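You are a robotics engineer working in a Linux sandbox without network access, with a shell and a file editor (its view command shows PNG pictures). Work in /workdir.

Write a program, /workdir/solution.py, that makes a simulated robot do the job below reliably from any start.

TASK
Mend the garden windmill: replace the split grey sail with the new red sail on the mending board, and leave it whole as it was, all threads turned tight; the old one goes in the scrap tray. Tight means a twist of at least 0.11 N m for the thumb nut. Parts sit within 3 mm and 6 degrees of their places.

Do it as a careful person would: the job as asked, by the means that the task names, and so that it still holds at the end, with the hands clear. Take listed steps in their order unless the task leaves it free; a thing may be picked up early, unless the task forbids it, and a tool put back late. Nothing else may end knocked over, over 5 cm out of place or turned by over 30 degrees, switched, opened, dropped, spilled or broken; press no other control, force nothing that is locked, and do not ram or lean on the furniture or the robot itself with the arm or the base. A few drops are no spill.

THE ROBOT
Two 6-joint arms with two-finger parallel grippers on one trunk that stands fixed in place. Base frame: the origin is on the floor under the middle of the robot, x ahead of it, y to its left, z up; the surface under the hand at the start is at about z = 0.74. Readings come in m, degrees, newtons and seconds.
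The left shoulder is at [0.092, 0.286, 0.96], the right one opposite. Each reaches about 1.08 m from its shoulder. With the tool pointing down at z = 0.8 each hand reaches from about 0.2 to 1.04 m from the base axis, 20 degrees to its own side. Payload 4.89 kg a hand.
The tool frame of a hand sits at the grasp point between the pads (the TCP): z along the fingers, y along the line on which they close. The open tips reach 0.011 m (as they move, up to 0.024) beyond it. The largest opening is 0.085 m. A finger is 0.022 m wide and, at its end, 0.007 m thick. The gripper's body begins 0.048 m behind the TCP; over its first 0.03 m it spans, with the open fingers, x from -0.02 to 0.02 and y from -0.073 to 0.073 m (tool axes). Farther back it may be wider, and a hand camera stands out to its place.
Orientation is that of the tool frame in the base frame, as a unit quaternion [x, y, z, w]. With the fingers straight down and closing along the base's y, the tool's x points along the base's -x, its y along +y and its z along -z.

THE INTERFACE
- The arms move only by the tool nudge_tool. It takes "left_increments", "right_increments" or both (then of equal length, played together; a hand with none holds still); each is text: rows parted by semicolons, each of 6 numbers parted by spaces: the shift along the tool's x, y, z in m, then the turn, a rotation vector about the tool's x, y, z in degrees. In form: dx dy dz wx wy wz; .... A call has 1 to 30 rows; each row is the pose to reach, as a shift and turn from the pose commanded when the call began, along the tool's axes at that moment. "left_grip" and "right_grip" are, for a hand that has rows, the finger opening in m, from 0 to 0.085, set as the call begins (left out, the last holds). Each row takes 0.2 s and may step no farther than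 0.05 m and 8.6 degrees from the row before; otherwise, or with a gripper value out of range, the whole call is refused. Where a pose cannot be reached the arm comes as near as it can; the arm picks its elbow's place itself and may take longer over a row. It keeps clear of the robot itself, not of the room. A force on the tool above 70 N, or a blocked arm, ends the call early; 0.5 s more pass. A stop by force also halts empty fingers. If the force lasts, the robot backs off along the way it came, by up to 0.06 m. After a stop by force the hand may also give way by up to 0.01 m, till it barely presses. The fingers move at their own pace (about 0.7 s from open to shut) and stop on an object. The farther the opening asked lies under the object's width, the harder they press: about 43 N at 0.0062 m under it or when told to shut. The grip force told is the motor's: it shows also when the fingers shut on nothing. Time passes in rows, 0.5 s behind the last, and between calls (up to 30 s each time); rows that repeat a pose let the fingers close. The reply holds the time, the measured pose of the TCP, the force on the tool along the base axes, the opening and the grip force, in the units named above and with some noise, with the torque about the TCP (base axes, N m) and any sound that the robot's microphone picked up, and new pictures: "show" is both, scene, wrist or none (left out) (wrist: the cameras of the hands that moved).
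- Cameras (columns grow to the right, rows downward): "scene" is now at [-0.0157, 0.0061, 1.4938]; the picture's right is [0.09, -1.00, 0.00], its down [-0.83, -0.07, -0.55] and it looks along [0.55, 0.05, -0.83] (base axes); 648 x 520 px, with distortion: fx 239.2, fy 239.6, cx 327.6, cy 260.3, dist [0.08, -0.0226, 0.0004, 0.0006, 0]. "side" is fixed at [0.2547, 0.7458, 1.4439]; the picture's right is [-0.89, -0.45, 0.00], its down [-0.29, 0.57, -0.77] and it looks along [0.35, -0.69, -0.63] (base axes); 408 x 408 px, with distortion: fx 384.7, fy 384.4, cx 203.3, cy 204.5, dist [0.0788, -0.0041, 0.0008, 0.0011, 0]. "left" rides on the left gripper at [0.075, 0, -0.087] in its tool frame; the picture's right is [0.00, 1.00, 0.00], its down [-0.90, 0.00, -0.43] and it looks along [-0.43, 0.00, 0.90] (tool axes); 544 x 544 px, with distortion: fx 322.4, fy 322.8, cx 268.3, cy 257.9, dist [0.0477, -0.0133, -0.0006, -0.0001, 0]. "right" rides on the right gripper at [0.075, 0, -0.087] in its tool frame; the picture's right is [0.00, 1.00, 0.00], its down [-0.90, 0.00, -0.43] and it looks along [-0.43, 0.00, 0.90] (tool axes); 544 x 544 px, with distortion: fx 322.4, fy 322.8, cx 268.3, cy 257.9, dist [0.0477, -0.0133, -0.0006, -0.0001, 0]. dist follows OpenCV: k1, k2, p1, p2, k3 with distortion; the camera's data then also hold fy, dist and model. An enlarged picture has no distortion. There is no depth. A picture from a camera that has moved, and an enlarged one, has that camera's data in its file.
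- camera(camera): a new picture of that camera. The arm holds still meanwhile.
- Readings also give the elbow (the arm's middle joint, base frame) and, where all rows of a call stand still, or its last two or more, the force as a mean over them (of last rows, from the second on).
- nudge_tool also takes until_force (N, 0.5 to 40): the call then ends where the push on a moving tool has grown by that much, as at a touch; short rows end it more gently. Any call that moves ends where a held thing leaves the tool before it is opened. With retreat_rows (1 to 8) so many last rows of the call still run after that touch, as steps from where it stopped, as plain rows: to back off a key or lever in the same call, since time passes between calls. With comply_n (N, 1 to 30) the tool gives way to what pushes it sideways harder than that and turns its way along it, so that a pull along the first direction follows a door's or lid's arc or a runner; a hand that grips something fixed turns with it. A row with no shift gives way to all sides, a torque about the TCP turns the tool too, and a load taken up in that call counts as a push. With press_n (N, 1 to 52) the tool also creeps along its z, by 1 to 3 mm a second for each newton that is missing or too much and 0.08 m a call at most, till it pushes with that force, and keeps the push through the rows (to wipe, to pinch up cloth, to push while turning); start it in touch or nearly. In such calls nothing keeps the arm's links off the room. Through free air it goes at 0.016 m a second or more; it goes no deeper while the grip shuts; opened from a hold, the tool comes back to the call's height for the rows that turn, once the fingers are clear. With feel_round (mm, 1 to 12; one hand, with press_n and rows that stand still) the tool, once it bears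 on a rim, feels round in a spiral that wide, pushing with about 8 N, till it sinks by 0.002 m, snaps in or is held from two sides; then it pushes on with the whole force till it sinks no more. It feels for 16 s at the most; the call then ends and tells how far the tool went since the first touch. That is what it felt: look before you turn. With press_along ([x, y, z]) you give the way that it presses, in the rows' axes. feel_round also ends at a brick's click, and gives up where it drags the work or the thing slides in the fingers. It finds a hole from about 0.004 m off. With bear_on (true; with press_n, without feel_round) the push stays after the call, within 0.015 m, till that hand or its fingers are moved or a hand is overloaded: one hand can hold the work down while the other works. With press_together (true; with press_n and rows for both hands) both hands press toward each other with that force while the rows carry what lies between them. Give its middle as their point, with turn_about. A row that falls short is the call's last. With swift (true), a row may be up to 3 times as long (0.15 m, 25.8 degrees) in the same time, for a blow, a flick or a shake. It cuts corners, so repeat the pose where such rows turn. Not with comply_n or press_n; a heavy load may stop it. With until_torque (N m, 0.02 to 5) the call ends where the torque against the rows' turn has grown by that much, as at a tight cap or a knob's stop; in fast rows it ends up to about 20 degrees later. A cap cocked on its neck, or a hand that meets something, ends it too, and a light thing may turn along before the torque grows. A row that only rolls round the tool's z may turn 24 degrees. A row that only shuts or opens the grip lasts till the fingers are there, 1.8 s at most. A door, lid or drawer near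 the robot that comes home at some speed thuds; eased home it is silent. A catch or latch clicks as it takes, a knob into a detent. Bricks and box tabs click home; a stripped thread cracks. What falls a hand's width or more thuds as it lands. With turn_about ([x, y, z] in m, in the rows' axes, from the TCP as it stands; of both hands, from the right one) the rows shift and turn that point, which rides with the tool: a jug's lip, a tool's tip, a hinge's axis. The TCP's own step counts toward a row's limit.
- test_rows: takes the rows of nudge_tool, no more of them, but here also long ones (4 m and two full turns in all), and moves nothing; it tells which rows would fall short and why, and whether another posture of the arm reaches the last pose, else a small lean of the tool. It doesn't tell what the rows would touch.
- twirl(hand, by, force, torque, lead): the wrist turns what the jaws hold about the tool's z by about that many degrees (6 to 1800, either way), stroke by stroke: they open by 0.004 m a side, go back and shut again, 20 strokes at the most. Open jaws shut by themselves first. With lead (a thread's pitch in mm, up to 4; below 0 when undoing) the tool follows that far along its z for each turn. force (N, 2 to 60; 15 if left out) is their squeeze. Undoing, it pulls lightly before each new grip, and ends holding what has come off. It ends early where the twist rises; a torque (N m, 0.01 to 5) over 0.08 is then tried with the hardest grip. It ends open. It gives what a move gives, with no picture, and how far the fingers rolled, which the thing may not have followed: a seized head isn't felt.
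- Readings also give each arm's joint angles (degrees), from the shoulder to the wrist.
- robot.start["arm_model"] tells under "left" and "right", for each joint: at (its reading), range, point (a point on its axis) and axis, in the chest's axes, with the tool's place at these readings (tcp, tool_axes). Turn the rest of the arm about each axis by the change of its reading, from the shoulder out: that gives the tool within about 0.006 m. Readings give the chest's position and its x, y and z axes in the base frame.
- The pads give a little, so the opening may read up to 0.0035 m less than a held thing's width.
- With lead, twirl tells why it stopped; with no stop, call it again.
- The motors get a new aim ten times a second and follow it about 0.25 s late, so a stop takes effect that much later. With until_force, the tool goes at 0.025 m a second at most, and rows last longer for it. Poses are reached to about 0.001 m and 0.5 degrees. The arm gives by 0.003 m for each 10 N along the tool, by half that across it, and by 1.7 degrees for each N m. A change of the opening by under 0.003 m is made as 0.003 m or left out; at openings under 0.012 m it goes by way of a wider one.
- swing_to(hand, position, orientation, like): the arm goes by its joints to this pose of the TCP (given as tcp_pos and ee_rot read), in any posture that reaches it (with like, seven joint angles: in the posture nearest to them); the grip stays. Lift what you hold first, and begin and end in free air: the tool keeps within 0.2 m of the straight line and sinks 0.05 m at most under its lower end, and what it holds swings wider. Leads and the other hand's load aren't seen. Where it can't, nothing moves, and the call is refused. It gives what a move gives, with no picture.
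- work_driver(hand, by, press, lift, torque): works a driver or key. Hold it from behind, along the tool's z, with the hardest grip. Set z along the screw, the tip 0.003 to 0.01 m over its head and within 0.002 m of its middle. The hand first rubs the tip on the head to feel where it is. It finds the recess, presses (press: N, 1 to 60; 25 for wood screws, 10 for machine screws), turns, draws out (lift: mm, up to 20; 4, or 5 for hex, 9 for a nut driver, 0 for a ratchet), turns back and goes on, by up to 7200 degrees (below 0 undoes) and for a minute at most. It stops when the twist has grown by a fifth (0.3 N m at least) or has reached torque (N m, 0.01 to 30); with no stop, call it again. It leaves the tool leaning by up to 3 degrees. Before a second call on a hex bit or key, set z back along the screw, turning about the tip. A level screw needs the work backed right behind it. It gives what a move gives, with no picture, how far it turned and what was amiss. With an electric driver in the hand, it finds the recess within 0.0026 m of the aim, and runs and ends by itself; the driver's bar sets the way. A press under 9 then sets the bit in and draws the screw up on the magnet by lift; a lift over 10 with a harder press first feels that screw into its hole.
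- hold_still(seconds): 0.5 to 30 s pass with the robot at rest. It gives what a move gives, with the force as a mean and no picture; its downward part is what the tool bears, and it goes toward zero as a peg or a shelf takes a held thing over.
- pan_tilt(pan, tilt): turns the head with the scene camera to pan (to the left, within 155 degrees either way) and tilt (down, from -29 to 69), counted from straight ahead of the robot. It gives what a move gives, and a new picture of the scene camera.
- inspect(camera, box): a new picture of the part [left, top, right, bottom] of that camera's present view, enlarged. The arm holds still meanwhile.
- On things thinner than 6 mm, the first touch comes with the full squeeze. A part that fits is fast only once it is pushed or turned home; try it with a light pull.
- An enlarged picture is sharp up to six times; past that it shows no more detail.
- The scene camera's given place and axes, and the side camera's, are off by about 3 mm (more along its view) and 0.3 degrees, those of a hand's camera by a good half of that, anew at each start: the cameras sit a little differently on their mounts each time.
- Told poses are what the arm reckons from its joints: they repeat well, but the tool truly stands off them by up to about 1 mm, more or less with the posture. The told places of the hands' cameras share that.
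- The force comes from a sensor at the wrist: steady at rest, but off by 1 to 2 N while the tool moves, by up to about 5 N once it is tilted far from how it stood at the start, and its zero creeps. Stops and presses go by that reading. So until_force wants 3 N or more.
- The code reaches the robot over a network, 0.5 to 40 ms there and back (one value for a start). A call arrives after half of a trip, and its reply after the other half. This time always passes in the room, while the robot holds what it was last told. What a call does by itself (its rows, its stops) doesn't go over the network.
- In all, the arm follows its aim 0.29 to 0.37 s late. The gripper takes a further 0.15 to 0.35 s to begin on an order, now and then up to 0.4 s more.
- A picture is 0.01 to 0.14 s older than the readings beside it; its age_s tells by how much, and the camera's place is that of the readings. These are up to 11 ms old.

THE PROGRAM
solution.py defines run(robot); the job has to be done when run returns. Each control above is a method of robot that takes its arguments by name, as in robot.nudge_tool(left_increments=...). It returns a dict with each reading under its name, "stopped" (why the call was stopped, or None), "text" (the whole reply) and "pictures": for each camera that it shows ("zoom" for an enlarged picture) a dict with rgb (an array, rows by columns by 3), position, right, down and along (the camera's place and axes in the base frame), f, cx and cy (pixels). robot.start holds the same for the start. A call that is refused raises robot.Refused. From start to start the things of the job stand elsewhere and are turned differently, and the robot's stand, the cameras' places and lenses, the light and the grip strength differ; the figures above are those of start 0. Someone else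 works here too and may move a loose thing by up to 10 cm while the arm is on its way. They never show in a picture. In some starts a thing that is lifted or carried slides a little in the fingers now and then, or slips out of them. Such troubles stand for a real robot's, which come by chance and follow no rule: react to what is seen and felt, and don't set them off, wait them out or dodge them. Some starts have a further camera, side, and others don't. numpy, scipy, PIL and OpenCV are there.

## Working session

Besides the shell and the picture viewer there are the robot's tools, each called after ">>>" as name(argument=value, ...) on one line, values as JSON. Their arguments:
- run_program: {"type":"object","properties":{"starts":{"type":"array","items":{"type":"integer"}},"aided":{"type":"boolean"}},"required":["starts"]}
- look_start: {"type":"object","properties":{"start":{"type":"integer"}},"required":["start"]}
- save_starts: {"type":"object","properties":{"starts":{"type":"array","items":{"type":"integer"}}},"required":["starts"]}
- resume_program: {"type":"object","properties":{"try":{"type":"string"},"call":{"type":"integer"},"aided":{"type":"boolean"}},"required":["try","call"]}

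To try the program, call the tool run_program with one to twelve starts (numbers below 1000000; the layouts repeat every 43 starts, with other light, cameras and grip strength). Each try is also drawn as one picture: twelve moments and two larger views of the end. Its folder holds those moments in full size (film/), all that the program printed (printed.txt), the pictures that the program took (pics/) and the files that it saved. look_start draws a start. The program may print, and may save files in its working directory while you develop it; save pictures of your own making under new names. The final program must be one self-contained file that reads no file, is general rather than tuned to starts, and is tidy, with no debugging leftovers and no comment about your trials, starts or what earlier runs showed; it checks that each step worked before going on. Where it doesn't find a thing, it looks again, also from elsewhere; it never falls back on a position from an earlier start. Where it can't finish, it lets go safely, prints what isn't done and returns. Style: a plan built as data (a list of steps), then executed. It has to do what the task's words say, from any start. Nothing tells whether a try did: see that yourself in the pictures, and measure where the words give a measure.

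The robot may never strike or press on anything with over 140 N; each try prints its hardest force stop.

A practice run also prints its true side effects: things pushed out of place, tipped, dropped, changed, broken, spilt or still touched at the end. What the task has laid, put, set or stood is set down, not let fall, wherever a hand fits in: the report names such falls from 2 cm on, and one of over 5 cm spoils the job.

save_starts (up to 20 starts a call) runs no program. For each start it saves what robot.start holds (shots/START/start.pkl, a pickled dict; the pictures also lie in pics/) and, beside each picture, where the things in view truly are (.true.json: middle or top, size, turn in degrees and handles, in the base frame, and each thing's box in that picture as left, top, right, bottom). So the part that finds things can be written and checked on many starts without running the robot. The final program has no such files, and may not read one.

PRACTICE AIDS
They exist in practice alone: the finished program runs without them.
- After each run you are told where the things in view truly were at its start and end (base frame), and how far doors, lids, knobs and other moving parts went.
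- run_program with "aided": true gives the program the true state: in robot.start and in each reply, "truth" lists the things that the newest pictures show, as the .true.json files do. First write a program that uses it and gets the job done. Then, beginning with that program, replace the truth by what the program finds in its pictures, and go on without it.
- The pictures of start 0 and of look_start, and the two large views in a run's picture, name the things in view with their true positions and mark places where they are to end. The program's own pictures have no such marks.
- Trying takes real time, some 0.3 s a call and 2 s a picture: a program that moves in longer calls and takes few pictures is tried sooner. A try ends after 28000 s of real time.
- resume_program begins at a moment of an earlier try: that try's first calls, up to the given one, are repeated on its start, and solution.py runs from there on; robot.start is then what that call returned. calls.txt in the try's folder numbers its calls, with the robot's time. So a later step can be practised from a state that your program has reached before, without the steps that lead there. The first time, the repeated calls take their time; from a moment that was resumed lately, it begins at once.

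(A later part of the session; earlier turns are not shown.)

>>> run_program(starts=[200,201,219,222,228,236,248,251,252,254,256,257], aided=false)

```text
start 200: the program ran to its end; ended at 594 s after 278 calls; force stops 0; side effects: none; picture: runs/026_start200/film.png
truly, at the start (base frame, m): windmill hub middle [0.61, 0.02, 0.8], turned -45.0 degrees; white sail middle [0.66, -0.031, 0.81], turned -45.0 degrees; red sail middle [0.66, 0.07, 0.81], turned 45.0 degrees; white sail middle [0.56, 0.07, 0.81], turned 135.0 degrees; red sail middle [0.477, -0.29, 0.756], turned -155.0 degrees; yellow face disc middle [0.61, 0.02, 0.831], turned -90.0 degrees; green spacer bead middle [0.61, 0.02, 0.844], turned -90.0 degrees; thumb nut middle [0.61, 0.02, 0.86], turned -90.0 degrees; split grey sail middle [0.56, -0.031, 0.81], turned -135.0 degrees; scrap tray inside top [0.657, -0.192, 0.756], turned 175.0 degrees; windmill stake middle [0.61, 0.165, 0.806], turned -90.0 degrees; purple t-shirt middle [0.565, -0.526, 0.766], its own corners (two of the hem, then the upper outer ends) [[0.477, -0.479, 0.742], [0.593, -0.597, 0.742], [0.612, -0.575, 0.756], [0.543, -0.452, 0.741]], the middle of its top edge [0.672, -0.591, 0.748], 20% lying open; scrap tray middle [0.657, -0.192, 0.766], turned 175.0 degrees; folded purple t-shirt middle [0.861, -0.533, 0.771], turned -89.0 degrees; folded purple t-shirt middle [0.859, -0.541, 0.75], turned -91.0 degrees; mending board middle [0.62, 0.02, 0.758], turned -90.0 degrees
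truly, at the end (base frame, m): windmill hub middle [0.611, 0.022, 0.8], turned -45.0 degrees; white sail middle [0.662, -0.028, 0.811], turned -45.0 degrees; red sail middle [0.661, 0.073, 0.81], turned 45.0 degrees; white sail middle [0.56, 0.073, 0.81], turned 135.0 degrees; red sail middle [0.56, -0.028, 0.81], turned -135.0 degrees; yellow face disc middle [0.611, 0.022, 0.831], turned -132.0 degrees; green spacer bead middle [0.611, 0.022, 0.844], turned -139.0 degrees; thumb nut middle [0.611, 0.022, 0.86], turned 145.0 degrees; split grey sail middle [0.656, -0.195, 0.766], turned 171.0 degrees; scrap tray inside top [0.657, -0.192, 0.756], turned 175.0 degrees; purple t-shirt middle [0.565, -0.526, 0.766], its own corners (two of the hem, then the upper outer ends) [[0.477, -0.479, 0.742], [0.593, -0.597, 0.742], [0.612, -0.575, 0.756], [0.543, -0.452, 0.741]], the middle of its top edge [0.672, -0.591, 0.748], 20% lying open
The windmill is mended.

start 201: the program ran to its end; ended at 573 s after 280 calls; force stops 0; side effects: none; picture: runs/026_start201/film.png
truly, at the start (base frame, m): windmill hub middle [0.66, 0.02, 0.8], turned -45.0 degrees; white sail middle [0.71, -0.031, 0.81], turned -45.0 degrees; red sail middle [0.71, 0.07, 0.81], turned 45.0 degrees; white sail middle [0.61, 0.07, 0.81], turned 135.0 degrees; red sail middle [0.531, -0.28, 0.756], turned 36.0 degrees; yellow face disc middle [0.66, 0.02, 0.831], turned -90.0 degrees; green spacer bead middle [0.66, 0.02, 0.844], turned -90.0 degrees; thumb nut middle [0.66, 0.02, 0.86], turned -90.0 degrees; split grey sail middle [0.61, -0.031, 0.81], turned -135.0 degrees; scrap tray inside top [0.703, -0.139, 0.756], turned -80.0 degrees; windmill stake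 middle [0.66, 0.165, 0.806], turned -90.0 degrees; scrap tray middle [0.703, -0.139, 0.766], turned -80.0 degrees; purple t-shirt middle [0.615, -0.526, 0.766], its own corners (two of the hem, then the upper outer ends) [[0.527, -0.479, 0.742], [0.643, -0.597, 0.742], [0.662, -0.575, 0.756], [0.593, -0.452, 0.741]], the middle of its top edge [0.722, -0.591, 0.748], 20% lying open; mending board middle [0.67, 0.02, 0.758], turned -90.0 degrees; windmill leaflet middle [0.998, 0.055, 0.873], turned -101.0 degrees; folded purple t-shirt middle [0.911, -0.533, 0.771], turned -89.0 degrees
truly, at the end (base frame, m): windmill hub middle [0.66, 0.021, 0.8], turned -46.0 degrees; white sail middle [0.71, -0.031, 0.811], turned -46.0 degrees; red sail middle [0.712, 0.07, 0.81], turned 44.0 degrees; white sail middle [0.611, 0.072, 0.81], turned 134.0 degrees; red sail middle [0.609, -0.028, 0.81], turned -136.0 degrees; yellow face disc middle [0.661, 0.02, 0.831], turned -141.0 degrees; green spacer bead middle [0.66, 0.02, 0.844], turned -137.0 degrees; thumb nut middle [0.66, 0.02, 0.86], turned 142.0 degrees; split grey sail middle [0.703, -0.14, 0.765], turned -80.0 degrees; scrap tray inside top [0.703, -0.139, 0.756], turned -80.0 degrees; purple t-shirt middle [0.615, -0.526, 0.766], its own corners (two of the hem, then the upper outer ends) [[0.527, -0.479, 0.742], [0.643, -0.597, 0.742], [0.662, -0.575, 0.756], [0.593, -0.452, 0.741]], the middle of its top edge [0.722, -0.591, 0.748], 20% lying open
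The windmill is mended.

start 219: the program ran to its end; ended at 592 s after 293 calls; force stops 0; side effects: none; picture: runs/026_start219/film.png
truly, at the start (base frame, m): windmill hub middle [0.56, 0.17, 0.8], turned -45.0 degrees; white sail middle [0.61, 0.119, 0.81], turned -45.0 degrees; red sail middle [0.61, 0.22, 0.81], turned 45.0 degrees; white sail middle [0.51, 0.22, 0.81], turned 135.0 degrees; red sail middle [0.438, -0.117, 0.76], turned 124.0 degrees; yellow face disc middle [0.56, 0.17, 0.831], turned -90.0 degrees; green spacer bead middle [0.56, 0.17, 0.844], turned -90.0 degrees; thumb nut middle [0.56, 0.17, 0.86], turned -90.0 degrees; split grey sail middle [0.51, 0.119, 0.81], turned -135.0 degrees; scrap tray inside top [0.625, 0.01, 0.756], turned 102.0 degrees; windmill stake middle [0.56, 0.315, 0.806], turned -90.0 degrees; windmill leaflet middle [0.909, 0.248, 0.873], turned -103.0 degrees; mending board middle [0.57, 0.17, 0.758], turned -90.0 degrees; scrap tray middle [0.625, 0.01, 0.766], turned 102.0 degrees; purple t-shirt middle [0.515, -0.376, 0.766], its own corners (two of the hem, then the upper outer ends) [[0.427, -0.329, 0.742], [0.543, -0.447, 0.742], [0.562, -0.425, 0.756], [0.493, -0.302, 0.741]], the middle of its top edge [0.622, -0.441, 0.748], 20% lying open
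truly, at the end (base frame, m): windmill hub middle [0.559, 0.171, 0.8], turned -46.0 degrees; white sail middle [0.609, 0.12, 0.811], turned -46.0 degrees; red sail middle [0.61, 0.221, 0.81], turned 44.0 degrees; white sail middle [0.51, 0.222, 0.81], turned 134.0 degrees; red sail middle [0.508, 0.122, 0.81], turned -136.0 degrees; yellow face disc middle [0.559, 0.17, 0.831], turned -137.0 degrees; green spacer bead middle [0.559, 0.17, 0.844], turned -126.0 degrees; thumb nut middle [0.559, 0.17, 0.86], turned 179.0 degrees; split grey sail middle [0.61, 0.007, 0.766], turned -82.0 degrees; scrap tray inside top [0.625, 0.01, 0.756], turned 102.0 degrees; purple t-shirt middle [0.515, -0.376, 0.766], its own corners (two of the hem, then the upper outer ends) [[0.427, -0.329, 0.742], [0.543, -0.447, 0.742], [0.562, -0.425, 0.756], [0.493, -0.302, 0.741]], the middle of its top edge [0.622, -0.441, 0.748], 20% lying open; yellow duster middle [0.503, -0.665, 0.757], its own corners [[0.52, -0.667, 0.741], [0.481, -0.768, 0.747], [0.524, -0.717, 0.782], [0.543, -0.559, 0.741]], 29% lying open; windmill stake middle [0.56, 0.315, 0.806], turned -90.0 degrees
The windmill is mended.

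start 222: the program ran to its end; ended at 624 s after 293 calls; force stops 0; side effects: none; picture: runs/026_start222/film.png
truly, at the start (base frame, m): windmill hub middle [0.56, -0.03, 0.8], turned -45.0 degrees; white sail middle [0.61, -0.081, 0.81], turned -45.0 degrees; red sail middle [0.61, 0.02, 0.81], turned 45.0 degrees; white sail middle [0.51, 0.02, 0.81], turned 135.0 degrees; red sail middle [0.425, -0.303, 0.761], turned 129.0 degrees; yellow face disc middle [0.56, -0.03, 0.831], turned -90.0 degrees; green spacer bead middle [0.56, -0.03, 0.844], turned -90.0 degrees; thumb nut middle [0.56, -0.03, 0.86], turned -90.0 degrees; split grey sail middle [0.51, -0.081, 0.81], turned -135.0 degrees; scrap tray inside top [0.641, -0.195, 0.756], turned -69.0 degrees; windmill stake middle [0.56, 0.115, 0.806], turned -90.0 degrees; scrap tray middle [0.641, -0.195, 0.766], turned -69.0 degrees; mending board middle [0.57, -0.03, 0.758], turned -90.0 degrees; purple t-shirt middle [0.515, -0.576, 0.766], its own corners (two of the hem, then the upper outer ends) [[0.427, -0.529, 0.742], [0.543, -0.647, 0.742], [0.562, -0.625, 0.756], [0.493, -0.502, 0.741]], the middle of its top edge [0.622, -0.641, 0.748], 20% lying open; folded purple t-shirt middle [0.811, -0.583, 0.771], turned -89.0 degrees; folded purple t-shirt middle [0.809, -0.591, 0.75], turned -91.0 degrees
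truly, at the end (base frame, m): windmill hub middle [0.561, -0.029, 0.8], turned -45.0 degrees; white sail middle [0.612, -0.079, 0.811], turned -45.0 degrees; red sail middle [0.612, 0.021, 0.81], turned 45.0 degrees; white sail middle [0.511, 0.021, 0.81], turned 135.0 degrees; red sail middle [0.511, -0.08, 0.81], turned -135.0 degrees; yellow face disc middle [0.561, -0.029, 0.831], turned -135.0 degrees; green spacer bead middle [0.561, -0.029, 0.844], turned -139.0 degrees; thumb nut middle [0.561, -0.029, 0.86], turned -174.0 degrees; split grey sail middle [0.626, -0.203, 0.765], turned -69.0 degrees; scrap tray inside top [0.641, -0.195, 0.756], turned -69.0 degrees; purple t-shirt middle [0.515, -0.576, 0.766], its own corners (two of the hem, then the upper outer ends) [[0.427, -0.529, 0.742], [0.543, -0.647, 0.742], [0.562, -0.625, 0.756], [0.493, -0.502, 0.741]], the middle of its top edge [0.622, -0.641, 0.748], 20% lying open
The windmill is mended.

start 228: the program ran to its end; ended at 651 s after 309 calls; force stops 0; side effects: none; picture: runs/026_start228/film.png
truly, at the start (base frame, m): windmill hub middle [0.61, 0.02, 0.8], turned -45.0 degrees; white sail middle [0.66, -0.031, 0.81], turned -45.0 degrees; red sail middle [0.66, 0.07, 0.81], turned 45.0 degrees; white sail middle [0.56, 0.07, 0.81], turned 135.0 degrees; red sail middle [0.525, -0.32, 0.763], turned -110.0 degrees; yellow face disc middle [0.61, 0.02, 0.831], turned -90.0 degrees; green spacer bead middle [0.61, 0.02, 0.844], turned -90.0 degrees; thumb nut middle [0.61, 0.02, 0.86], turned -90.0 degrees; split grey sail middle [0.56, -0.031, 0.81], turned -135.0 degrees; scrap tray inside top [0.7, -0.225, 0.756], turned -90.0 degrees; scrap tray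 middle [0.7, -0.225, 0.766], turned -90.0 degrees; windmill stake middle [0.61, 0.165, 0.806], turned -90.0 degrees; mending board middle [0.62, 0.02, 0.758], turned -90.0 degrees; purple t-shirt middle [0.565, -0.526, 0.766], its own corners (two of the hem, then the upper outer ends) [[0.477, -0.479, 0.742], [0.593, -0.597, 0.742], [0.612, -0.575, 0.756], [0.543, -0.452, 0.741]], the middle of its top edge [0.672, -0.591, 0.748], 20% lying open
truly, at the end (base frame, m): windmill hub middle [0.611, 0.019, 0.8], turned -44.0 degrees; white sail middle [0.663, -0.03, 0.811], turned -44.0 degrees; red sail middle [0.661, 0.071, 0.81], turned 46.0 degrees; white sail middle [0.56, 0.069, 0.81], turned 136.0 degrees; red sail middle [0.562, -0.032, 0.81], turned -134.0 degrees; yellow face disc middle [0.611, 0.02, 0.831], turned -137.0 degrees; green spacer bead middle [0.611, 0.019, 0.844], turned -136.0 degrees; thumb nut middle [0.611, 0.019, 0.86], turned 142.0 degrees; split grey sail middle [0.699, -0.226, 0.765], turned -90.0 degrees; scrap tray inside top [0.7, -0.225, 0.756], turned -90.0 degrees; purple t-shirt middle [0.565, -0.526, 0.766], its own corners (two of the hem, then the upper outer ends) [[0.477, -0.479, 0.742], [0.593, -0.597, 0.742], [0.612, -0.575, 0.756], [0.543, -0.452, 0.741]], the middle of its top edge [0.672, -0.591, 0.748], 20% lying open
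fit the new sail: the new red sail is no longer where it was
The windmill is mended.

start 236: the program ran to its end; ended at 589 s after 284 calls; force stops 0; side effects: none; picture: runs/026_start236/film.png
truly, at the start (base frame, m): windmill hub middle [0.56, 0.02, 0.8], turned -45.0 degrees; white sail middle [0.61, -0.031, 0.81], turned -45.0 degrees; red sail middle [0.61, 0.07, 0.81], turned 45.0 degrees; white sail middle [0.51, 0.07, 0.81], turned 135.0 degrees; red sail middle [0.472, -0.235, 0.762], turned -3.0 degrees; yellow face disc middle [0.56, 0.02, 0.831], turned -90.0 degrees; green spacer bead middle [0.56, 0.02, 0.844], turned -90.0 degrees; thumb nut middle [0.56, 0.02, 0.86], turned -90.0 degrees; split grey sail middle [0.51, -0.031, 0.81], turned -135.0 degrees; scrap tray inside top [0.653, -0.125, 0.756], turned -68.0 degrees; scrap tray middle [0.653, -0.125, 0.766], turned -68.0 degrees; windmill stake middle [0.56, 0.165, 0.806], turned -90.0 degrees; mending board middle [0.57, 0.02, 0.758], turned -90.0 degrees; purple t-shirt middle [0.515, -0.526, 0.766], its own corners (two of the hem, then the upper outer ends) [[0.427, -0.479, 0.742], [0.543, -0.597, 0.742], [0.562, -0.575, 0.756], [0.493, -0.452, 0.741]], the middle of its top edge [0.622, -0.591, 0.748], 20% lying open
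truly, at the end (base frame, m): windmill hub middle [0.562, 0.021, 0.8], turned -44.0 degrees; white sail middle [0.613, -0.029, 0.81], turned -44.0 degrees; red sail middle [0.612, 0.072, 0.81], turned 46.0 degrees; white sail middle [0.511, 0.071, 0.81], turned 136.0 degrees; red sail middle [0.512, -0.03, 0.81], turned -134.0 degrees; yellow face disc middle [0.562, 0.021, 0.831], turned -124.0 degrees; green spacer bead middle [0.562, 0.021, 0.844], turned -108.0 degrees; thumb nut middle [0.561, 0.021, 0.86], turned 143.0 degrees; split grey sail middle [0.633, -0.147, 0.766], turned 107.0 degrees; scrap tray inside top [0.653, -0.125, 0.756], turned -68.0 degrees; purple t-shirt middle [0.515, -0.526, 0.766], its own corners (two of the hem, then the upper outer ends) [[0.427, -0.479, 0.742], [0.543, -0.597, 0.742], [0.562, -0.575, 0.756], [0.493, -0.452, 0.741]], the middle of its top edge [0.622, -0.591, 0.748], 20% lying open
The windmill is mended.

start 248: the program ran to its end; ended at 595 s after 283 calls; force stops 0; side effects: none; picture: runs/026_start248/film.png
truly, at the start (base frame, m): windmill hub middle [0.66, 0.07, 0.8], turned -45.0 degrees; white sail middle [0.71, 0.019, 0.81], turned -45.0 degrees; red sail middle [0.71, 0.12, 0.81], turned 45.0 degrees; white sail middle [0.61, 0.12, 0.81], turned 135.0 degrees; red sail middle [0.495, -0.169, 0.755], turned -76.0 degrees; yellow face disc middle [0.66, 0.07, 0.831], turned -90.0 degrees; green spacer bead middle [0.66, 0.07, 0.844], turned -90.0 degrees; thumb nut middle [0.66, 0.07, 0.86], turned -90.0 degrees; split grey sail middle [0.61, 0.019, 0.81], turned -135.0 degrees; scrap tray inside top [0.679, -0.177, 0.756], turned -67.0 degrees; scrap tray middle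 [0.679, -0.177, 0.766], turned -67.0 degrees; windmill stake middle [0.66, 0.215, 0.806], turned -90.0 degrees; mending board middle [0.67, 0.07, 0.758], turned -90.0 degrees; purple t-shirt middle [0.615, -0.476, 0.766], its own corners (two of the hem, then the upper outer ends) [[0.527, -0.429, 0.742], [0.643, -0.547, 0.742], [0.662, -0.525, 0.756], [0.593, -0.402, 0.741]], the middle of its top edge [0.722, -0.541, 0.748], 20% lying open
truly, at the end (base frame, m): windmill hub middle [0.661, 0.073, 0.8], turned -46.0 degrees; white sail middle [0.71, 0.021, 0.81], turned -46.0 degrees; red sail middle [0.713, 0.122, 0.81], turned 44.0 degrees; white sail middle [0.612, 0.124, 0.81], turned 134.0 degrees; red sail middle [0.61, 0.023, 0.81], turned -136.0 degrees; yellow face disc middle [0.661, 0.073, 0.831], turned -128.0 degrees; green spacer bead middle [0.661, 0.072, 0.844], turned -135.0 degrees; thumb nut middle [0.661, 0.073, 0.86], turned -174.0 degrees; split grey sail middle [0.68, -0.177, 0.765], turned -65.0 degrees; scrap tray inside top [0.679, -0.177, 0.756], turned -67.0 degrees; purple t-shirt middle [0.615, -0.476, 0.766], its own corners (two of the hem, then the upper outer ends) [[0.527, -0.429, 0.742], [0.643, -0.547, 0.742], [0.662, -0.525, 0.756], [0.593, -0.402, 0.741]], the middle of its top edge [0.722, -0.541, 0.748], 20% lying open
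The windmill is mended.

start 251: the program ran to its end; ended at 594 s after 281 calls; force stops 0; side effects: none; picture: runs/026_start251/film.png
truly, at the start (base frame, m): windmill hub middle [0.61, -0.03, 0.8], turned -45.0 degrees; white sail middle [0.66, -0.081, 0.81], turned -45.0 degrees; red sail middle [0.66, 0.02, 0.81], turned 45.0 degrees; white sail middle [0.56, 0.02, 0.81], turned 135.0 degrees; red sail middle [0.508, -0.28, 0.76], turned -172.0 degrees; yellow face disc middle [0.61, -0.03, 0.831], turned -90.0 degrees; green spacer bead middle [0.61, -0.03, 0.844], turned -90.0 degrees; thumb nut middle [0.61, -0.03, 0.86], turned -90.0 degrees; split grey sail middle [0.56, -0.081, 0.81], turned -135.0 degrees; scrap tray inside top [0.7, -0.275, 0.756], turned -90.0 degrees; scrap tray middle [0.7, -0.275, 0.766], turned -90.0 degrees; windmill stake middle [0.61, 0.115, 0.806], turned -90.0 degrees; mending board middle [0.62, -0.03, 0.758], turned -90.0 degrees; purple t-shirt middle [0.565, -0.576, 0.766], its own corners (two of the hem, then the upper outer ends) [[0.477, -0.529, 0.742], [0.593, -0.647, 0.742], [0.612, -0.625, 0.756], [0.543, -0.502, 0.741]], the middle of its top edge [0.672, -0.641, 0.748], 20% lying open; windmill leaflet middle [0.932, -0.056, 0.873], turned -95.0 degrees
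truly, at the end (base frame, m): windmill hub middle [0.611, -0.031, 0.8], turned -45.0 degrees; white sail middle [0.661, -0.082, 0.81], turned -45.0 degrees; red sail middle [0.662, 0.019, 0.81], turned 45.0 degrees; white sail middle [0.561, 0.02, 0.81], turned 135.0 degrees; red sail middle [0.561, -0.081, 0.81], turned -135.0 degrees; yellow face disc middle [0.611, -0.031, 0.831], turned -137.0 degrees; green spacer bead middle [0.611, -0.031, 0.844], turned -146.0 degrees; thumb nut middle [0.611, -0.031, 0.86], turned -176.0 degrees; split grey sail middle [0.701, -0.277, 0.765], turned -90.0 degrees; scrap tray inside top [0.7, -0.275, 0.756], turned -90.0 degrees; purple t-shirt middle [0.565, -0.576, 0.766], its own corners (two of the hem, then the upper outer ends) [[0.477, -0.529, 0.742], [0.593, -0.647, 0.742], [0.612, -0.625, 0.756], [0.543, -0.502, 0.741]], the middle of its top edge [0.672, -0.641, 0.748], 20% lying open; scrap tray middle [0.7, -0.275, 0.766], turned -90.0 degrees
The windmill is mended.

start 252: the program ran to its end; ended at 639 s after 300 calls; force stops 0; side effects: none; picture: runs/026_start252/film.png
truly, at the start (base frame, m): windmill hub middle [0.71, 0.07, 0.8], turned -45.0 degrees; white sail middle [0.76, 0.019, 0.81], turned -45.0 degrees; red sail middle [0.76, 0.12, 0.81], turned 45.0 degrees; white sail middle [0.66, 0.12, 0.81], turned 135.0 degrees; red sail middle [0.561, -0.13, 0.763], turned 107.0 degrees; yellow face disc middle [0.71, 0.07, 0.831], turned -90.0 degrees; green spacer bead middle [0.71, 0.07, 0.844], turned -90.0 degrees; thumb nut middle [0.71, 0.07, 0.86], turned -90.0 degrees; split grey sail middle [0.66, 0.019, 0.81], turned -135.0 degrees; scrap tray inside top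 [0.786, -0.066, 0.756], turned -163.0 degrees; windmill stake middle [0.71, 0.215, 0.806], turned -90.0 degrees; purple t-shirt middle [0.665, -0.476, 0.766], its own corners (two of the hem, then the upper outer ends) [[0.577, -0.429, 0.742], [0.693, -0.547, 0.742], [0.712, -0.525, 0.756], [0.643, -0.402, 0.741]], the middle of its top edge [0.772, -0.541, 0.748], 20% lying open; scrap tray middle [0.786, -0.066, 0.766], turned -163.0 degrees; mending board middle [0.72, 0.07, 0.758], turned -90.0 degrees
truly, at the end (base frame, m): windmill hub middle [0.711, 0.069, 0.8], turned -45.0 degrees; white sail middle [0.761, 0.018, 0.811], turned -45.0 degrees; red sail middle [0.762, 0.119, 0.81], turned 45.0 degrees; white sail middle [0.661, 0.119, 0.81], turned 135.0 degrees; red sail middle [0.66, 0.019, 0.81], turned -135.0 degrees; yellow face disc middle [0.711, 0.069, 0.831], turned -137.0 degrees; green spacer bead middle [0.711, 0.069, 0.844], turned -150.0 degrees; thumb nut middle [0.711, 0.069, 0.86], turned -174.0 degrees; split grey sail middle [0.785, -0.064, 0.766], turned 13.0 degrees; scrap tray inside top [0.786, -0.066, 0.756], turned -163.0 degrees; purple t-shirt middle [0.665, -0.476, 0.766], its own corners (two of the hem, then the upper outer ends) [[0.577, -0.429, 0.742], [0.693, -0.547, 0.742], [0.712, -0.525, 0.756], [0.643, -0.402, 0.741]], the middle of its top edge [0.772, -0.541, 0.748], 20% lying open
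put the split sail in the scrap tray: the split grey sail is not to be seen in the tray
The windmill is mended.

start 254: the program ran to its end; ended at 664 s after 317 calls; force stops 0; side effects: none; picture: runs/026_start254/film.png
truly, at the start (base frame, m): windmill hub middle [0.61, 0.02, 0.8], turned -45.0 degrees; white sail middle [0.66, -0.031, 0.81], turned -45.0 degrees; red sail middle [0.66, 0.07, 0.81], turned 45.0 degrees; white sail middle [0.56, 0.07, 0.81], turned 135.0 degrees; red sail middle [0.488, -0.1, 0.765], turned -163.0 degrees; yellow face disc middle [0.61, 0.02, 0.831], turned -90.0 degrees; green spacer bead middle [0.61, 0.02, 0.844], turned -90.0 degrees; thumb nut middle [0.61, 0.02, 0.86], turned -90.0 degrees; split grey sail middle [0.56, -0.031, 0.81], turned -135.0 degrees; scrap tray inside top [0.7, -0.225, 0.756], turned -90.0 degrees; windmill stake middle [0.61, 0.165, 0.806], turned -90.0 degrees; scrap tray middle [0.7, -0.225, 0.766], turned -90.0 degrees; mending board middle [0.62, 0.02, 0.758], turned -90.0 degrees; purple t-shirt middle [0.565, -0.526, 0.766], its own corners (two of the hem, then the upper outer ends) [[0.477, -0.479, 0.742], [0.593, -0.597, 0.742], [0.612, -0.575, 0.756], [0.543, -0.452, 0.741]], the middle of its top edge [0.672, -0.591, 0.748], 20% lying open; windmill leaflet middle [0.933, 0.058, 0.873], turned -100.0 degrees
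truly, at the end (base frame, m): windmill hub middle [0.612, 0.019, 0.8], turned -44.0 degrees; white sail middle [0.663, -0.03, 0.811], turned -44.0 degrees; red sail middle [0.661, 0.07, 0.81], turned 46.0 degrees; white sail middle [0.56, 0.069, 0.81], turned 136.0 degrees; red sail middle [0.562, -0.032, 0.81], turned -134.0 degrees; yellow face disc middle [0.612, 0.019, 0.831], turned -136.0 degrees; green spacer bead middle [0.611, 0.019, 0.844], turned -137.0 degrees; thumb nut middle [0.611, 0.019, 0.86], turned -80.0 degrees; split grey sail middle [0.705, -0.227, 0.766], turned -94.0 degrees; scrap tray inside top [0.7, -0.225, 0.756], turned -90.0 degrees; purple t-shirt middle [0.565, -0.526, 0.766], its own corners (two of the hem, then the upper outer ends) [[0.477, -0.479, 0.742], [0.593, -0.597, 0.742], [0.612, -0.575, 0.756], [0.543, -0.452, 0.741]], the middle of its top edge [0.672, -0.591, 0.748], 20% lying open
start the thumb nut on its thread: the thumb nut is no longer where it was
The windmill is mended.

start 256: the program ran to its end; ended at 647 s after 289 calls; force stops 0; side effects: none; picture: runs/026_start256/film.png
truly, at the start (base frame, m): windmill hub middle [0.56, 0.12, 0.8], turned -45.0 degrees; white sail middle [0.61, 0.069, 0.81], turned -45.0 degrees; red sail middle [0.61, 0.17, 0.81], turned 45.0 degrees; white sail middle [0.51, 0.17, 0.81], turned 135.0 degrees; red sail middle [0.487, -0.152, 0.762], turned -30.0 degrees; yellow face disc middle [0.56, 0.12, 0.831], turned -90.0 degrees; green spacer bead middle [0.56, 0.12, 0.844], turned -90.0 degrees; thumb nut middle [0.56, 0.12, 0.86], turned -90.0 degrees; split grey sail middle [0.51, 0.069, 0.81], turned -135.0 degrees; scrap tray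 inside top [0.65, -0.125, 0.756], turned -90.0 degrees; windmill stake middle [0.56, 0.265, 0.806], turned -90.0 degrees; scrap tray middle [0.65, -0.125, 0.766], turned -90.0 degrees; mending board middle [0.57, 0.12, 0.758], turned -90.0 degrees; windmill leaflet middle [0.883, 0.165, 0.873], turned -92.0 degrees; purple t-shirt middle [0.515, -0.426, 0.766], its own corners (two of the hem, then the upper outer ends) [[0.427, -0.379, 0.742], [0.543, -0.497, 0.742], [0.562, -0.475, 0.756], [0.493, -0.352, 0.741]], the middle of its top edge [0.622, -0.491, 0.748], 20% lying open
truly, at the end (base frame, m): windmill hub middle [0.561, 0.119, 0.8], turned -45.0 degrees; white sail middle [0.611, 0.068, 0.811], turned -45.0 degrees; red sail middle [0.612, 0.169, 0.81], turned 45.0 degrees; white sail middle [0.511, 0.17, 0.81], turned 135.0 degrees; red sail middle [0.51, 0.069, 0.81], turned -135.0 degrees; yellow face disc middle [0.561, 0.119, 0.831], turned -135.0 degrees; green spacer bead middle [0.561, 0.119, 0.844], turned -142.0 degrees; thumb nut middle [0.561, 0.119, 0.86], turned 143.0 degrees; split grey sail middle [0.65, -0.128, 0.765], turned -90.0 degrees; scrap tray inside top [0.65, -0.125, 0.756], turned -90.0 degrees; purple t-shirt middle [0.515, -0.426, 0.766], its own corners (two of the hem, then the upper outer ends) [[0.427, -0.379, 0.742], [0.543, -0.497, 0.742], [0.562, -0.475, 0.756], [0.493, -0.352, 0.741]], the middle of its top edge [0.622, -0.491, 0.748], 20% lying open; yellow duster middle [0.503, -0.715, 0.757], its own corners [[0.52, -0.717, 0.741], [0.481, -0.818, 0.747], [0.524, -0.767, 0.782], [0.543, -0.609, 0.741]], 29% lying open; windmill stake middle [0.561, 0.264, 0.806], turned -90.0 degrees
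The windmill is mended.

start 257: the program ran to its end; ended at 957 s after 426 calls; force stops 0; side effects: none; picture: runs/026_start257/film.png
truly, at the start (base frame, m): windmill hub middle [0.61, -0.03, 0.8], turned -45.0 degrees; white sail middle [0.66, -0.081, 0.81], turned -45.0 degrees; red sail middle [0.66, 0.02, 0.81], turned 45.0 degrees; white sail middle [0.56, 0.02, 0.81], turned 135.0 degrees; red sail middle [0.476, -0.259, 0.761], turned 124.0 degrees; yellow face disc middle [0.61, -0.03, 0.831], turned -90.0 degrees; green spacer bead middle [0.61, -0.03, 0.844], turned -90.0 degrees; thumb nut middle [0.61, -0.03, 0.86], turned -90.0 degrees; split grey sail middle [0.56, -0.081, 0.81], turned -135.0 degrees; scrap tray inside top [0.7, -0.275, 0.756], turned -90.0 degrees; scrap tray middle [0.7, -0.275, 0.766], turned -90.0 degrees; windmill stake middle [0.61, 0.115, 0.806], turned -90.0 degrees; purple t-shirt middle [0.565, -0.576, 0.766], its own corners (two of the hem, then the upper outer ends) [[0.477, -0.529, 0.742], [0.593, -0.647, 0.742], [0.612, -0.625, 0.756], [0.543, -0.502, 0.741]], the middle of its top edge [0.672, -0.641, 0.748], 20% lying open; mending board middle [0.62, -0.03, 0.758], turned -90.0 degrees
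truly, at the end (base frame, m): windmill hub middle [0.611, -0.031, 0.8], turned -45.0 degrees; white sail middle [0.661, -0.082, 0.811], turned -45.0 degrees; red sail middle [0.661, 0.019, 0.81], turned 45.0 degrees; white sail middle [0.561, 0.02, 0.81], turned 135.0 degrees; red sail middle [0.56, -0.081, 0.81], turned -135.0 degrees; yellow face disc middle [0.61, -0.031, 0.831], turned -137.0 degrees; green spacer bead middle [0.61, -0.031, 0.844], turned 49.0 degrees; thumb nut middle [0.61, -0.031, 0.86], turned 141.0 degrees; split grey sail middle [0.701, -0.275, 0.765], turned -90.0 degrees; scrap tray inside top [0.7, -0.275, 0.756], turned -90.0 degrees; purple t-shirt middle [0.565, -0.576, 0.766], its own corners (two of the hem, then the upper outer ends) [[0.477, -0.529, 0.742], [0.593, -0.647, 0.742], [0.612, -0.625, 0.756], [0.543, -0.502, 0.741]], the middle of its top edge [0.672, -0.641, 0.748], 20% lying open; scrap tray middle [0.7, -0.275, 0.766], turned -90.0 degrees
put the split sail in the scrap tray: the split grey sail does not come free
put the green bead back: the green bead is no longer where it was
put the green bead back: the left arm fell short of its aim
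put the green bead back: the left arm fell short of its aim
The windmill is mended.
```

```bash
cd /workdir && ls runs | tail -15 && ls runs/026_start257 && cat runs/026_start257/printed.txt && wc -l solution.py && (cat src/*.py | diff - solution.py | head -5)
```

```text
024_start96
024_start98
025_start91
026_start200
026_start201
026_start219
026_start222
026_start228
026_start236
026_start248
026_start251
026_start252
026_start254
026_start256
026_start257
calls.txt
film
film.png
pics
printed.txt
solution.py
put the split sail in the scrap tray: the split grey sail does not come free
put the green bead back: the green bead is no longer where it was
put the green bead back: the left arm fell short of its aim
put the green bead back: the left arm fell short of its aim
The windmill is mended.
1763 solution.py
```

```bash
cd /workdir && cut -c1-260 runs/026_start257/calls.txt | head -30; wc -l runs/026_start257/calls.txt
```

```text
1 3.1 s nudge_tool
2 5.3 s nudge_tool
3 5.4 s inspect
4 15.6 s nudge_tool
5 15.6 s inspect
6 19.1 s nudge_tool
7 19.1 s inspect
8 22.6 s nudge_tool
9 22.6 s inspect
10 27.3 s nudge_tool
11 31.0 s nudge_tool
12 31.0 s inspect
13 34.5 s nudge_tool
14 34.5 s inspect
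15 38.0 s nudge_tool
16 38.0 s inspect
17 39.7 s hold_still
18 43.8 s nudge_tool
19 49.0 s nudge_tool
20 49.1 s inspect
21 50.3 s nudge_tool
22 51.6 s nudge_tool
23 53.4 s nudge_tool
24 55.0 s nudge_tool
25 58.1 s nudge_tool
26 60.0 s nudge_tool
27 63.0 s nudge_tool
28 64.8 s nudge_tool
29 67.9 s nudge_tool
30 69.5 s nudge_tool
426 runs/026_start257/calls.txt
```

View /workdir/runs/026_start257/film.png

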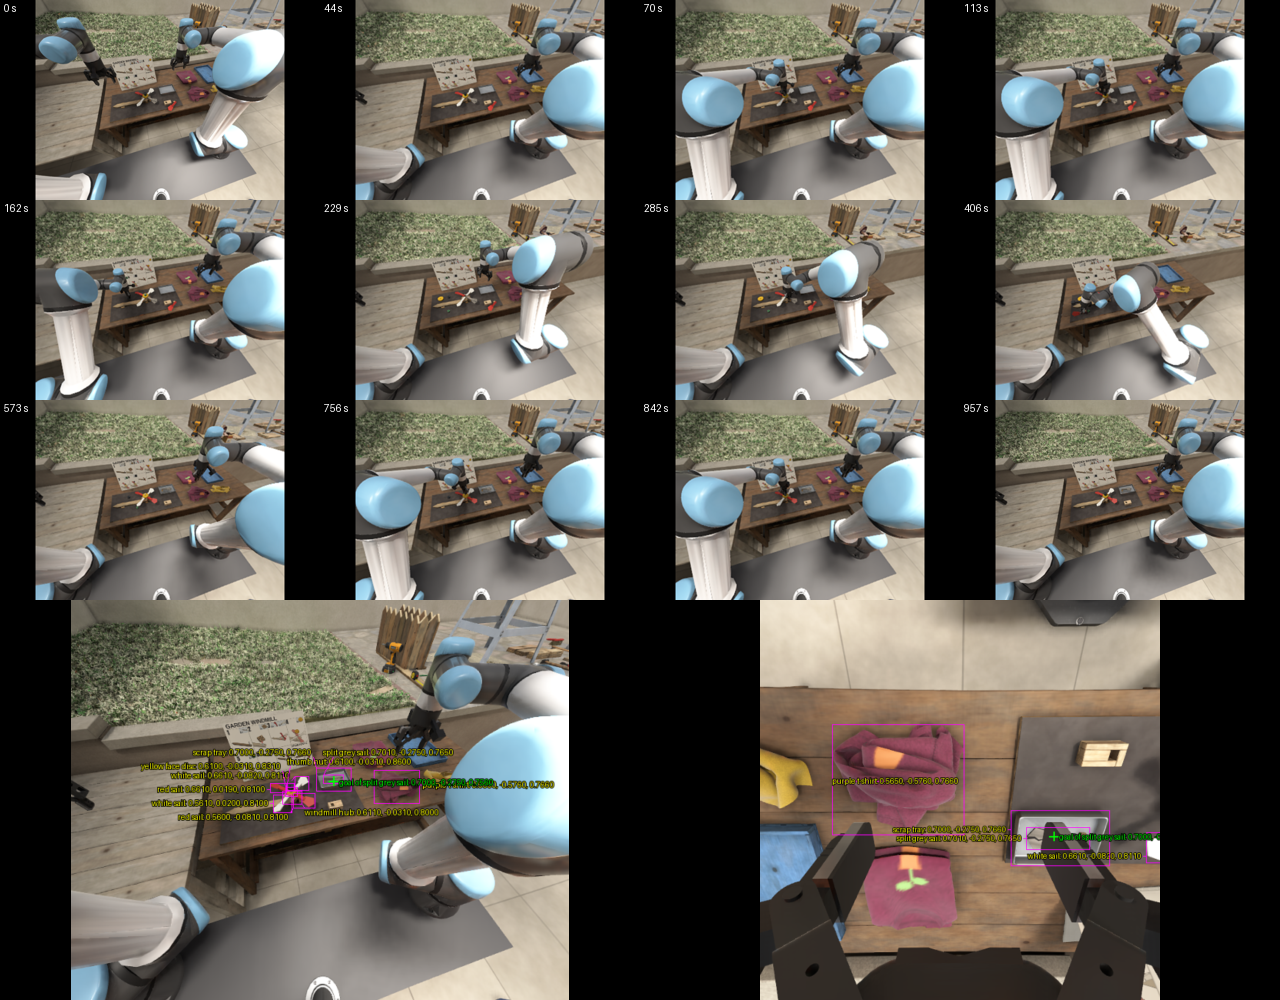

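```bash
cd /workdir && cat src/40_arm.py
```

```text
# ---------------------------------------------------------------- one arm

SQUEEZE = 6.5 * MM  # how far under a thing's width the fingers are told to shut


class Trouble(Exception):
    """A step did not go as planned; it may be tried again after a new look."""


class Arm:
    """Kinematics, readings and moves of one arm."""

    def __init__(self, robot, side):
        self.robot, self.side = robot, side
        start = robot.start
        model = start["arm_model"][side]
        chest = frame(start["chest axes"], start["chest position"])
        self.live = [i for i, (low, high) in enumerate(model["range"]) if high > low]
        self.zero = np.array(model["at"])[self.live]
        self.limits = np.array(model["range"])[self.live]
        self.pivots = carry(chest, model["point"])[self.live]
        self.axes = unit((np.array(model["axis"]) @ chest[:3, :3].T)[self.live])
        self.zero_pose = chest @ frame(model["tool_axes"], model["tcp"])
        self.camera = Camera(robot, side)
        self.note(start)
        self.aim = self.pose.copy()
        self.mount = inverse(self.pose) @ camera_pose(self.camera.lens)
        self.home = moved_to(tool_down(0), (0.47, 0.55 if side == "left" else -0.48, TABLE + 0.34))
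        self.load, self.width = None, 0.0

    def note(self, reply):
        side = self.side + "_"
        self.pose = shift(*(reply[side + "tcp_pos"] + self.camera.bias))
        self.pose[:3, :3] = Rotation.from_quat(reply[side + "ee_rot"]).as_matrix()
        self.force = np.array(reply.get(side + "mean force", reply[side + "ft_force"]), float)
        self.moment = np.array(reply[side + "moment"], float)
        self.gap = reply[side + "finger_gap"]
        self.joints = np.array(reply[side + "joint angles"], float)[self.live]

    def holds(self, width):
        """Whether the fingers, told to squeeze something of this width, are kept apart by it."""
        return max(0.0, width - SQUEEZE) + 1.3 * MM < self.gap < width + 3 * MM

    def mind_load(self):
        if self.load and not self.holds(self.width):
            load, self.load = self.load, None
            load.lose()
            load.fell = True
            raise Trouble("the %s has left the fingers" % load.name)

    def rest(self):
        self.note(self.robot.hold_still(seconds=0.5))
        self.mind_load()

    def hand(self, whole=True):
        return hand_shape(round(self.gap / MM), whole)

    def forward(self, joints):
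        """The tool's pose, and a point and the direction of each joint's axis."""
        chain, pivots, axes = np.eye(4), [], []
        for pivot, axis, angle in zip(self.pivots, self.axes, joints - self.zero):
            pivots.append(carry(chain, pivot))
            axes.append(chain[:3, :3] @ axis)
            step = turn(axis, angle)
            step[:3, 3] = pivot - step[:3, :3] @ pivot
            chain = chain @ step
        return chain @ self.zero_pose, np.array(pivots), np.array(axes)

    def solve(self, target):
        """Joint angles for a pose in the arm's usual posture, clear of its limits and of the robot, or None."""
        if np.linalg.norm(carry(target, -0.24 * Z) - self.pivots[0]) > 0.97:
            return None
        joints = self.zero.copy()
        for _ in range(30):
            pose, pivots, axes = self.forward(joints)
            roll = heading(pose[:3, :2].T @ target[:3, 0]) * np.sign(axes[5] @ pose[:3, 2])
            if abs(roll) > 30:
                joints[5] += roll
                continue
            twist = cv2.Rodrigues(target[:3, :3] @ pose[:3, :3].T)[0].ravel()
            error = np.r_[place(target) - place(pose), 0.3 * twist]
            if np.linalg.norm(error) < 0.5 * MM:
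                joints[5] = wrapped(joints[5])
                inside = np.all((joints > self.limits[:, 0] + 5) & (joints < self.limits[:, 1] - 5))
                roomy = joints[0] < 54 and 14 < joints[2] < 155 and 20 < joints[4] < 145
                return joints if inside and roomy else None
            jacobian = np.vstack([np.cross(axes, place(pose) - pivots).T, 0.3 * axes.T])
            step = np.degrees(jacobian.T @ np.linalg.solve(jacobian @ jacobian.T + 1e-4 * np.eye(6), error))
            joints += step * min(1.0, 25 / np.abs(step).max())
        return None

    def roll_left(self, target, way):
        """How many degrees the wrist can roll on from a pose: way 1 is anticlockwise seen from above."""
        joints = self.solve(target)
        if joints is None:
            return 0.0
        way *= np.sign(self.forward(joints)[2][5] @ Z)
        return self.limits[5, 1] - joints[5] if way > 0 else joints[5] - self.limits[5, 0]

    def play(self, poses, grip=None, **options):
        """Runs through poses, one a row. Gives the reason of an early stop, or None."""
        for first in range(0, len(poses), 30):
            batch = poses[first:first + 30]
            steps = [inverse(self.aim) @ pose for pose in batch]
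            rows = "; ".join(" ".join("%.5f" % v for v in (*place(s), *rotation_vector(s))) for s in steps)
            order = {self.side + "_increments": rows, **options}
            if grip is not None:
                order[self.side + "_grip"] = float(np.clip(grip, 0, 0.085))
            reply = self.robot.nudge_tool(**order)
            self.note(reply)
            self.aim = self.pose.copy() if reply["stopped"] else batch[-1]
            self.mind_load()
            if reply["stopped"]:
                return reply["stopped"]
        return None

    def leg(self, start, end, pace):
        """Rows along a straight line that ease in and out; the wrist turns the way its joints allow."""
        between = inverse(start) @ end
        spin = rotation_vector(between)
        facing = lambda s: start @ turn(spin, s)
        if np.linalg.norm(spin) > 5:
            first, last = self.solve(start), self.solve(end)
            first = self.joints if first is None else first
            if last is None:
                raise Trouble("the %s arm cannot reach where it should go" % self.side)
            miss = [rotation_vector(inverse(self.forward(q)[0]) @ pose) for q, pose in ((first, start), (last, end))]
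            facing = lambda s: self.forward(first + s * (last - first))[0] @ turn((1 - s) * miss[0] + s * miss[1])
        marks = [facing(s) for s in np.linspace(0, 1, 9)]
        swing = 8 * max(np.linalg.norm(rotation_vector(inverse(a) @ b)) for a, b in zip(marks, marks[1:]))
        count = max(1, math.ceil(max(distance(start, end) / pace, swing / 8.0)))
        speeds = [1.0] * count if count < 3 else [0.5] + [1.0] * (count - 1) + [0.6, 0.2]
        shares = np.cumsum(speeds) / sum(speeds)
        return [moved_to(facing(s), (1 - s) * place(start) + s * place(end)) for s in shares[:-1]] + [end]

    def trim(self, trust):
        """Corrects the reckoning of the commanded pose by a share of what the readings show."""
        miss = inverse(self.aim) @ self.pose
        self.aim = self.aim @ shift(*trust * place(miss)) @ turn(rotation_vector(miss), min(trust, 0.35))

    def go(self, *targets, grip=None, pace=45 * MM, trust=0.5):
        """Moves through free air by way of the targets."""
        legs = list(zip((self.aim,) + targets, targets))
        rows = [row for start, end in legs for row in self.leg(start, end, pace)]
        stopped = self.play(rows + rows[-1:], grip)
        if stopped:
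            raise Trouble("the %s arm was stopped: %s" % (self.side, stopped))
        self.trim(max(trust, 0.9 * ramp(sum(distance(*leg) for leg in legs), 0.05, 0.2)))
        if distance(self.pose, targets[-1]) > 8 * MM:
            raise Trouble("the %s arm fell short of its aim" % self.side)

    def feel(self, target, pace=2 * MM, force=4.0):
        """Creeps toward a pose of the same orientation, and tells whether it met something on the way."""
        start = place(self.aim)
        points = np.linspace(start, place(target), 1 + math.ceil(distance(self.aim, target) / pace + 0.01))
        met = self.play([moved_to(target, point) for point in points[1:]], until_force=force)
        if met:
            way = unit(place(target) - start)
            self.aim = moved_to(target, start + way * (way @ (place(self.pose) - start)))
        return bool(met)

    def feel_round(self):
        """Presses a held ring down and circles with it, till it slips over what it has caught on."""
        self.play([self.aim] * 2, press_n=5, feel_round=3, press_along=(self.aim[:3, :3].T @ -Z).tolist())
        self.aim = self.pose.copy()

    def set_gap(self, gap):
        self.play([self.aim] * 3, gap)

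    def grasp(self, width):
        """Shuts the fingers hard, and checks that they hold something of this width."""
        self.set_gap(max(0.0, width - SQUEEZE))
        if not self.holds(width):
            self.set_gap(self.gap)
            raise Trouble("the %s fingers shut to %.0f mm instead of %.0f" % (self.side, self.gap / MM, width / MM))
        self.width = width

    def stroke(self, axis, degrees, rise=0.0, pace=22.0, **options):
        """Turns the tool about the upright line through a point, rising meanwhile."""
        start = self.aim
        centred = np.linalg.norm((place(start) - axis)[:2]) < 0.6 * MM and lean(start) < 0.7
        speeds = [0.3, 0.6] + [1.0] * math.ceil(abs(degrees) / (pace if centred else 8.0) - 0.9)
        shares = np.cumsum(speeds) / sum(speeds)
        turned = lambda s: start @ turn(Z, -degrees * s) if centred else about(axis, turn(Z, degrees * s)) @ start
        return self.play([shift(z=rise * s) @ turned(s) for s in shares], **options)

    def tug(self, *stages):
        """Pulls through poses, and tells whether the held thing resists. If so, the tool goes back."""
        start, slack = self.aim, self.force[2]
        for pose in stages:
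            self.play([pose] * 5)
            if self.force[2] < slack - 1.1:
                self.play([stages[0]] * 2 + [start] * 2)
                return True
        return False
```

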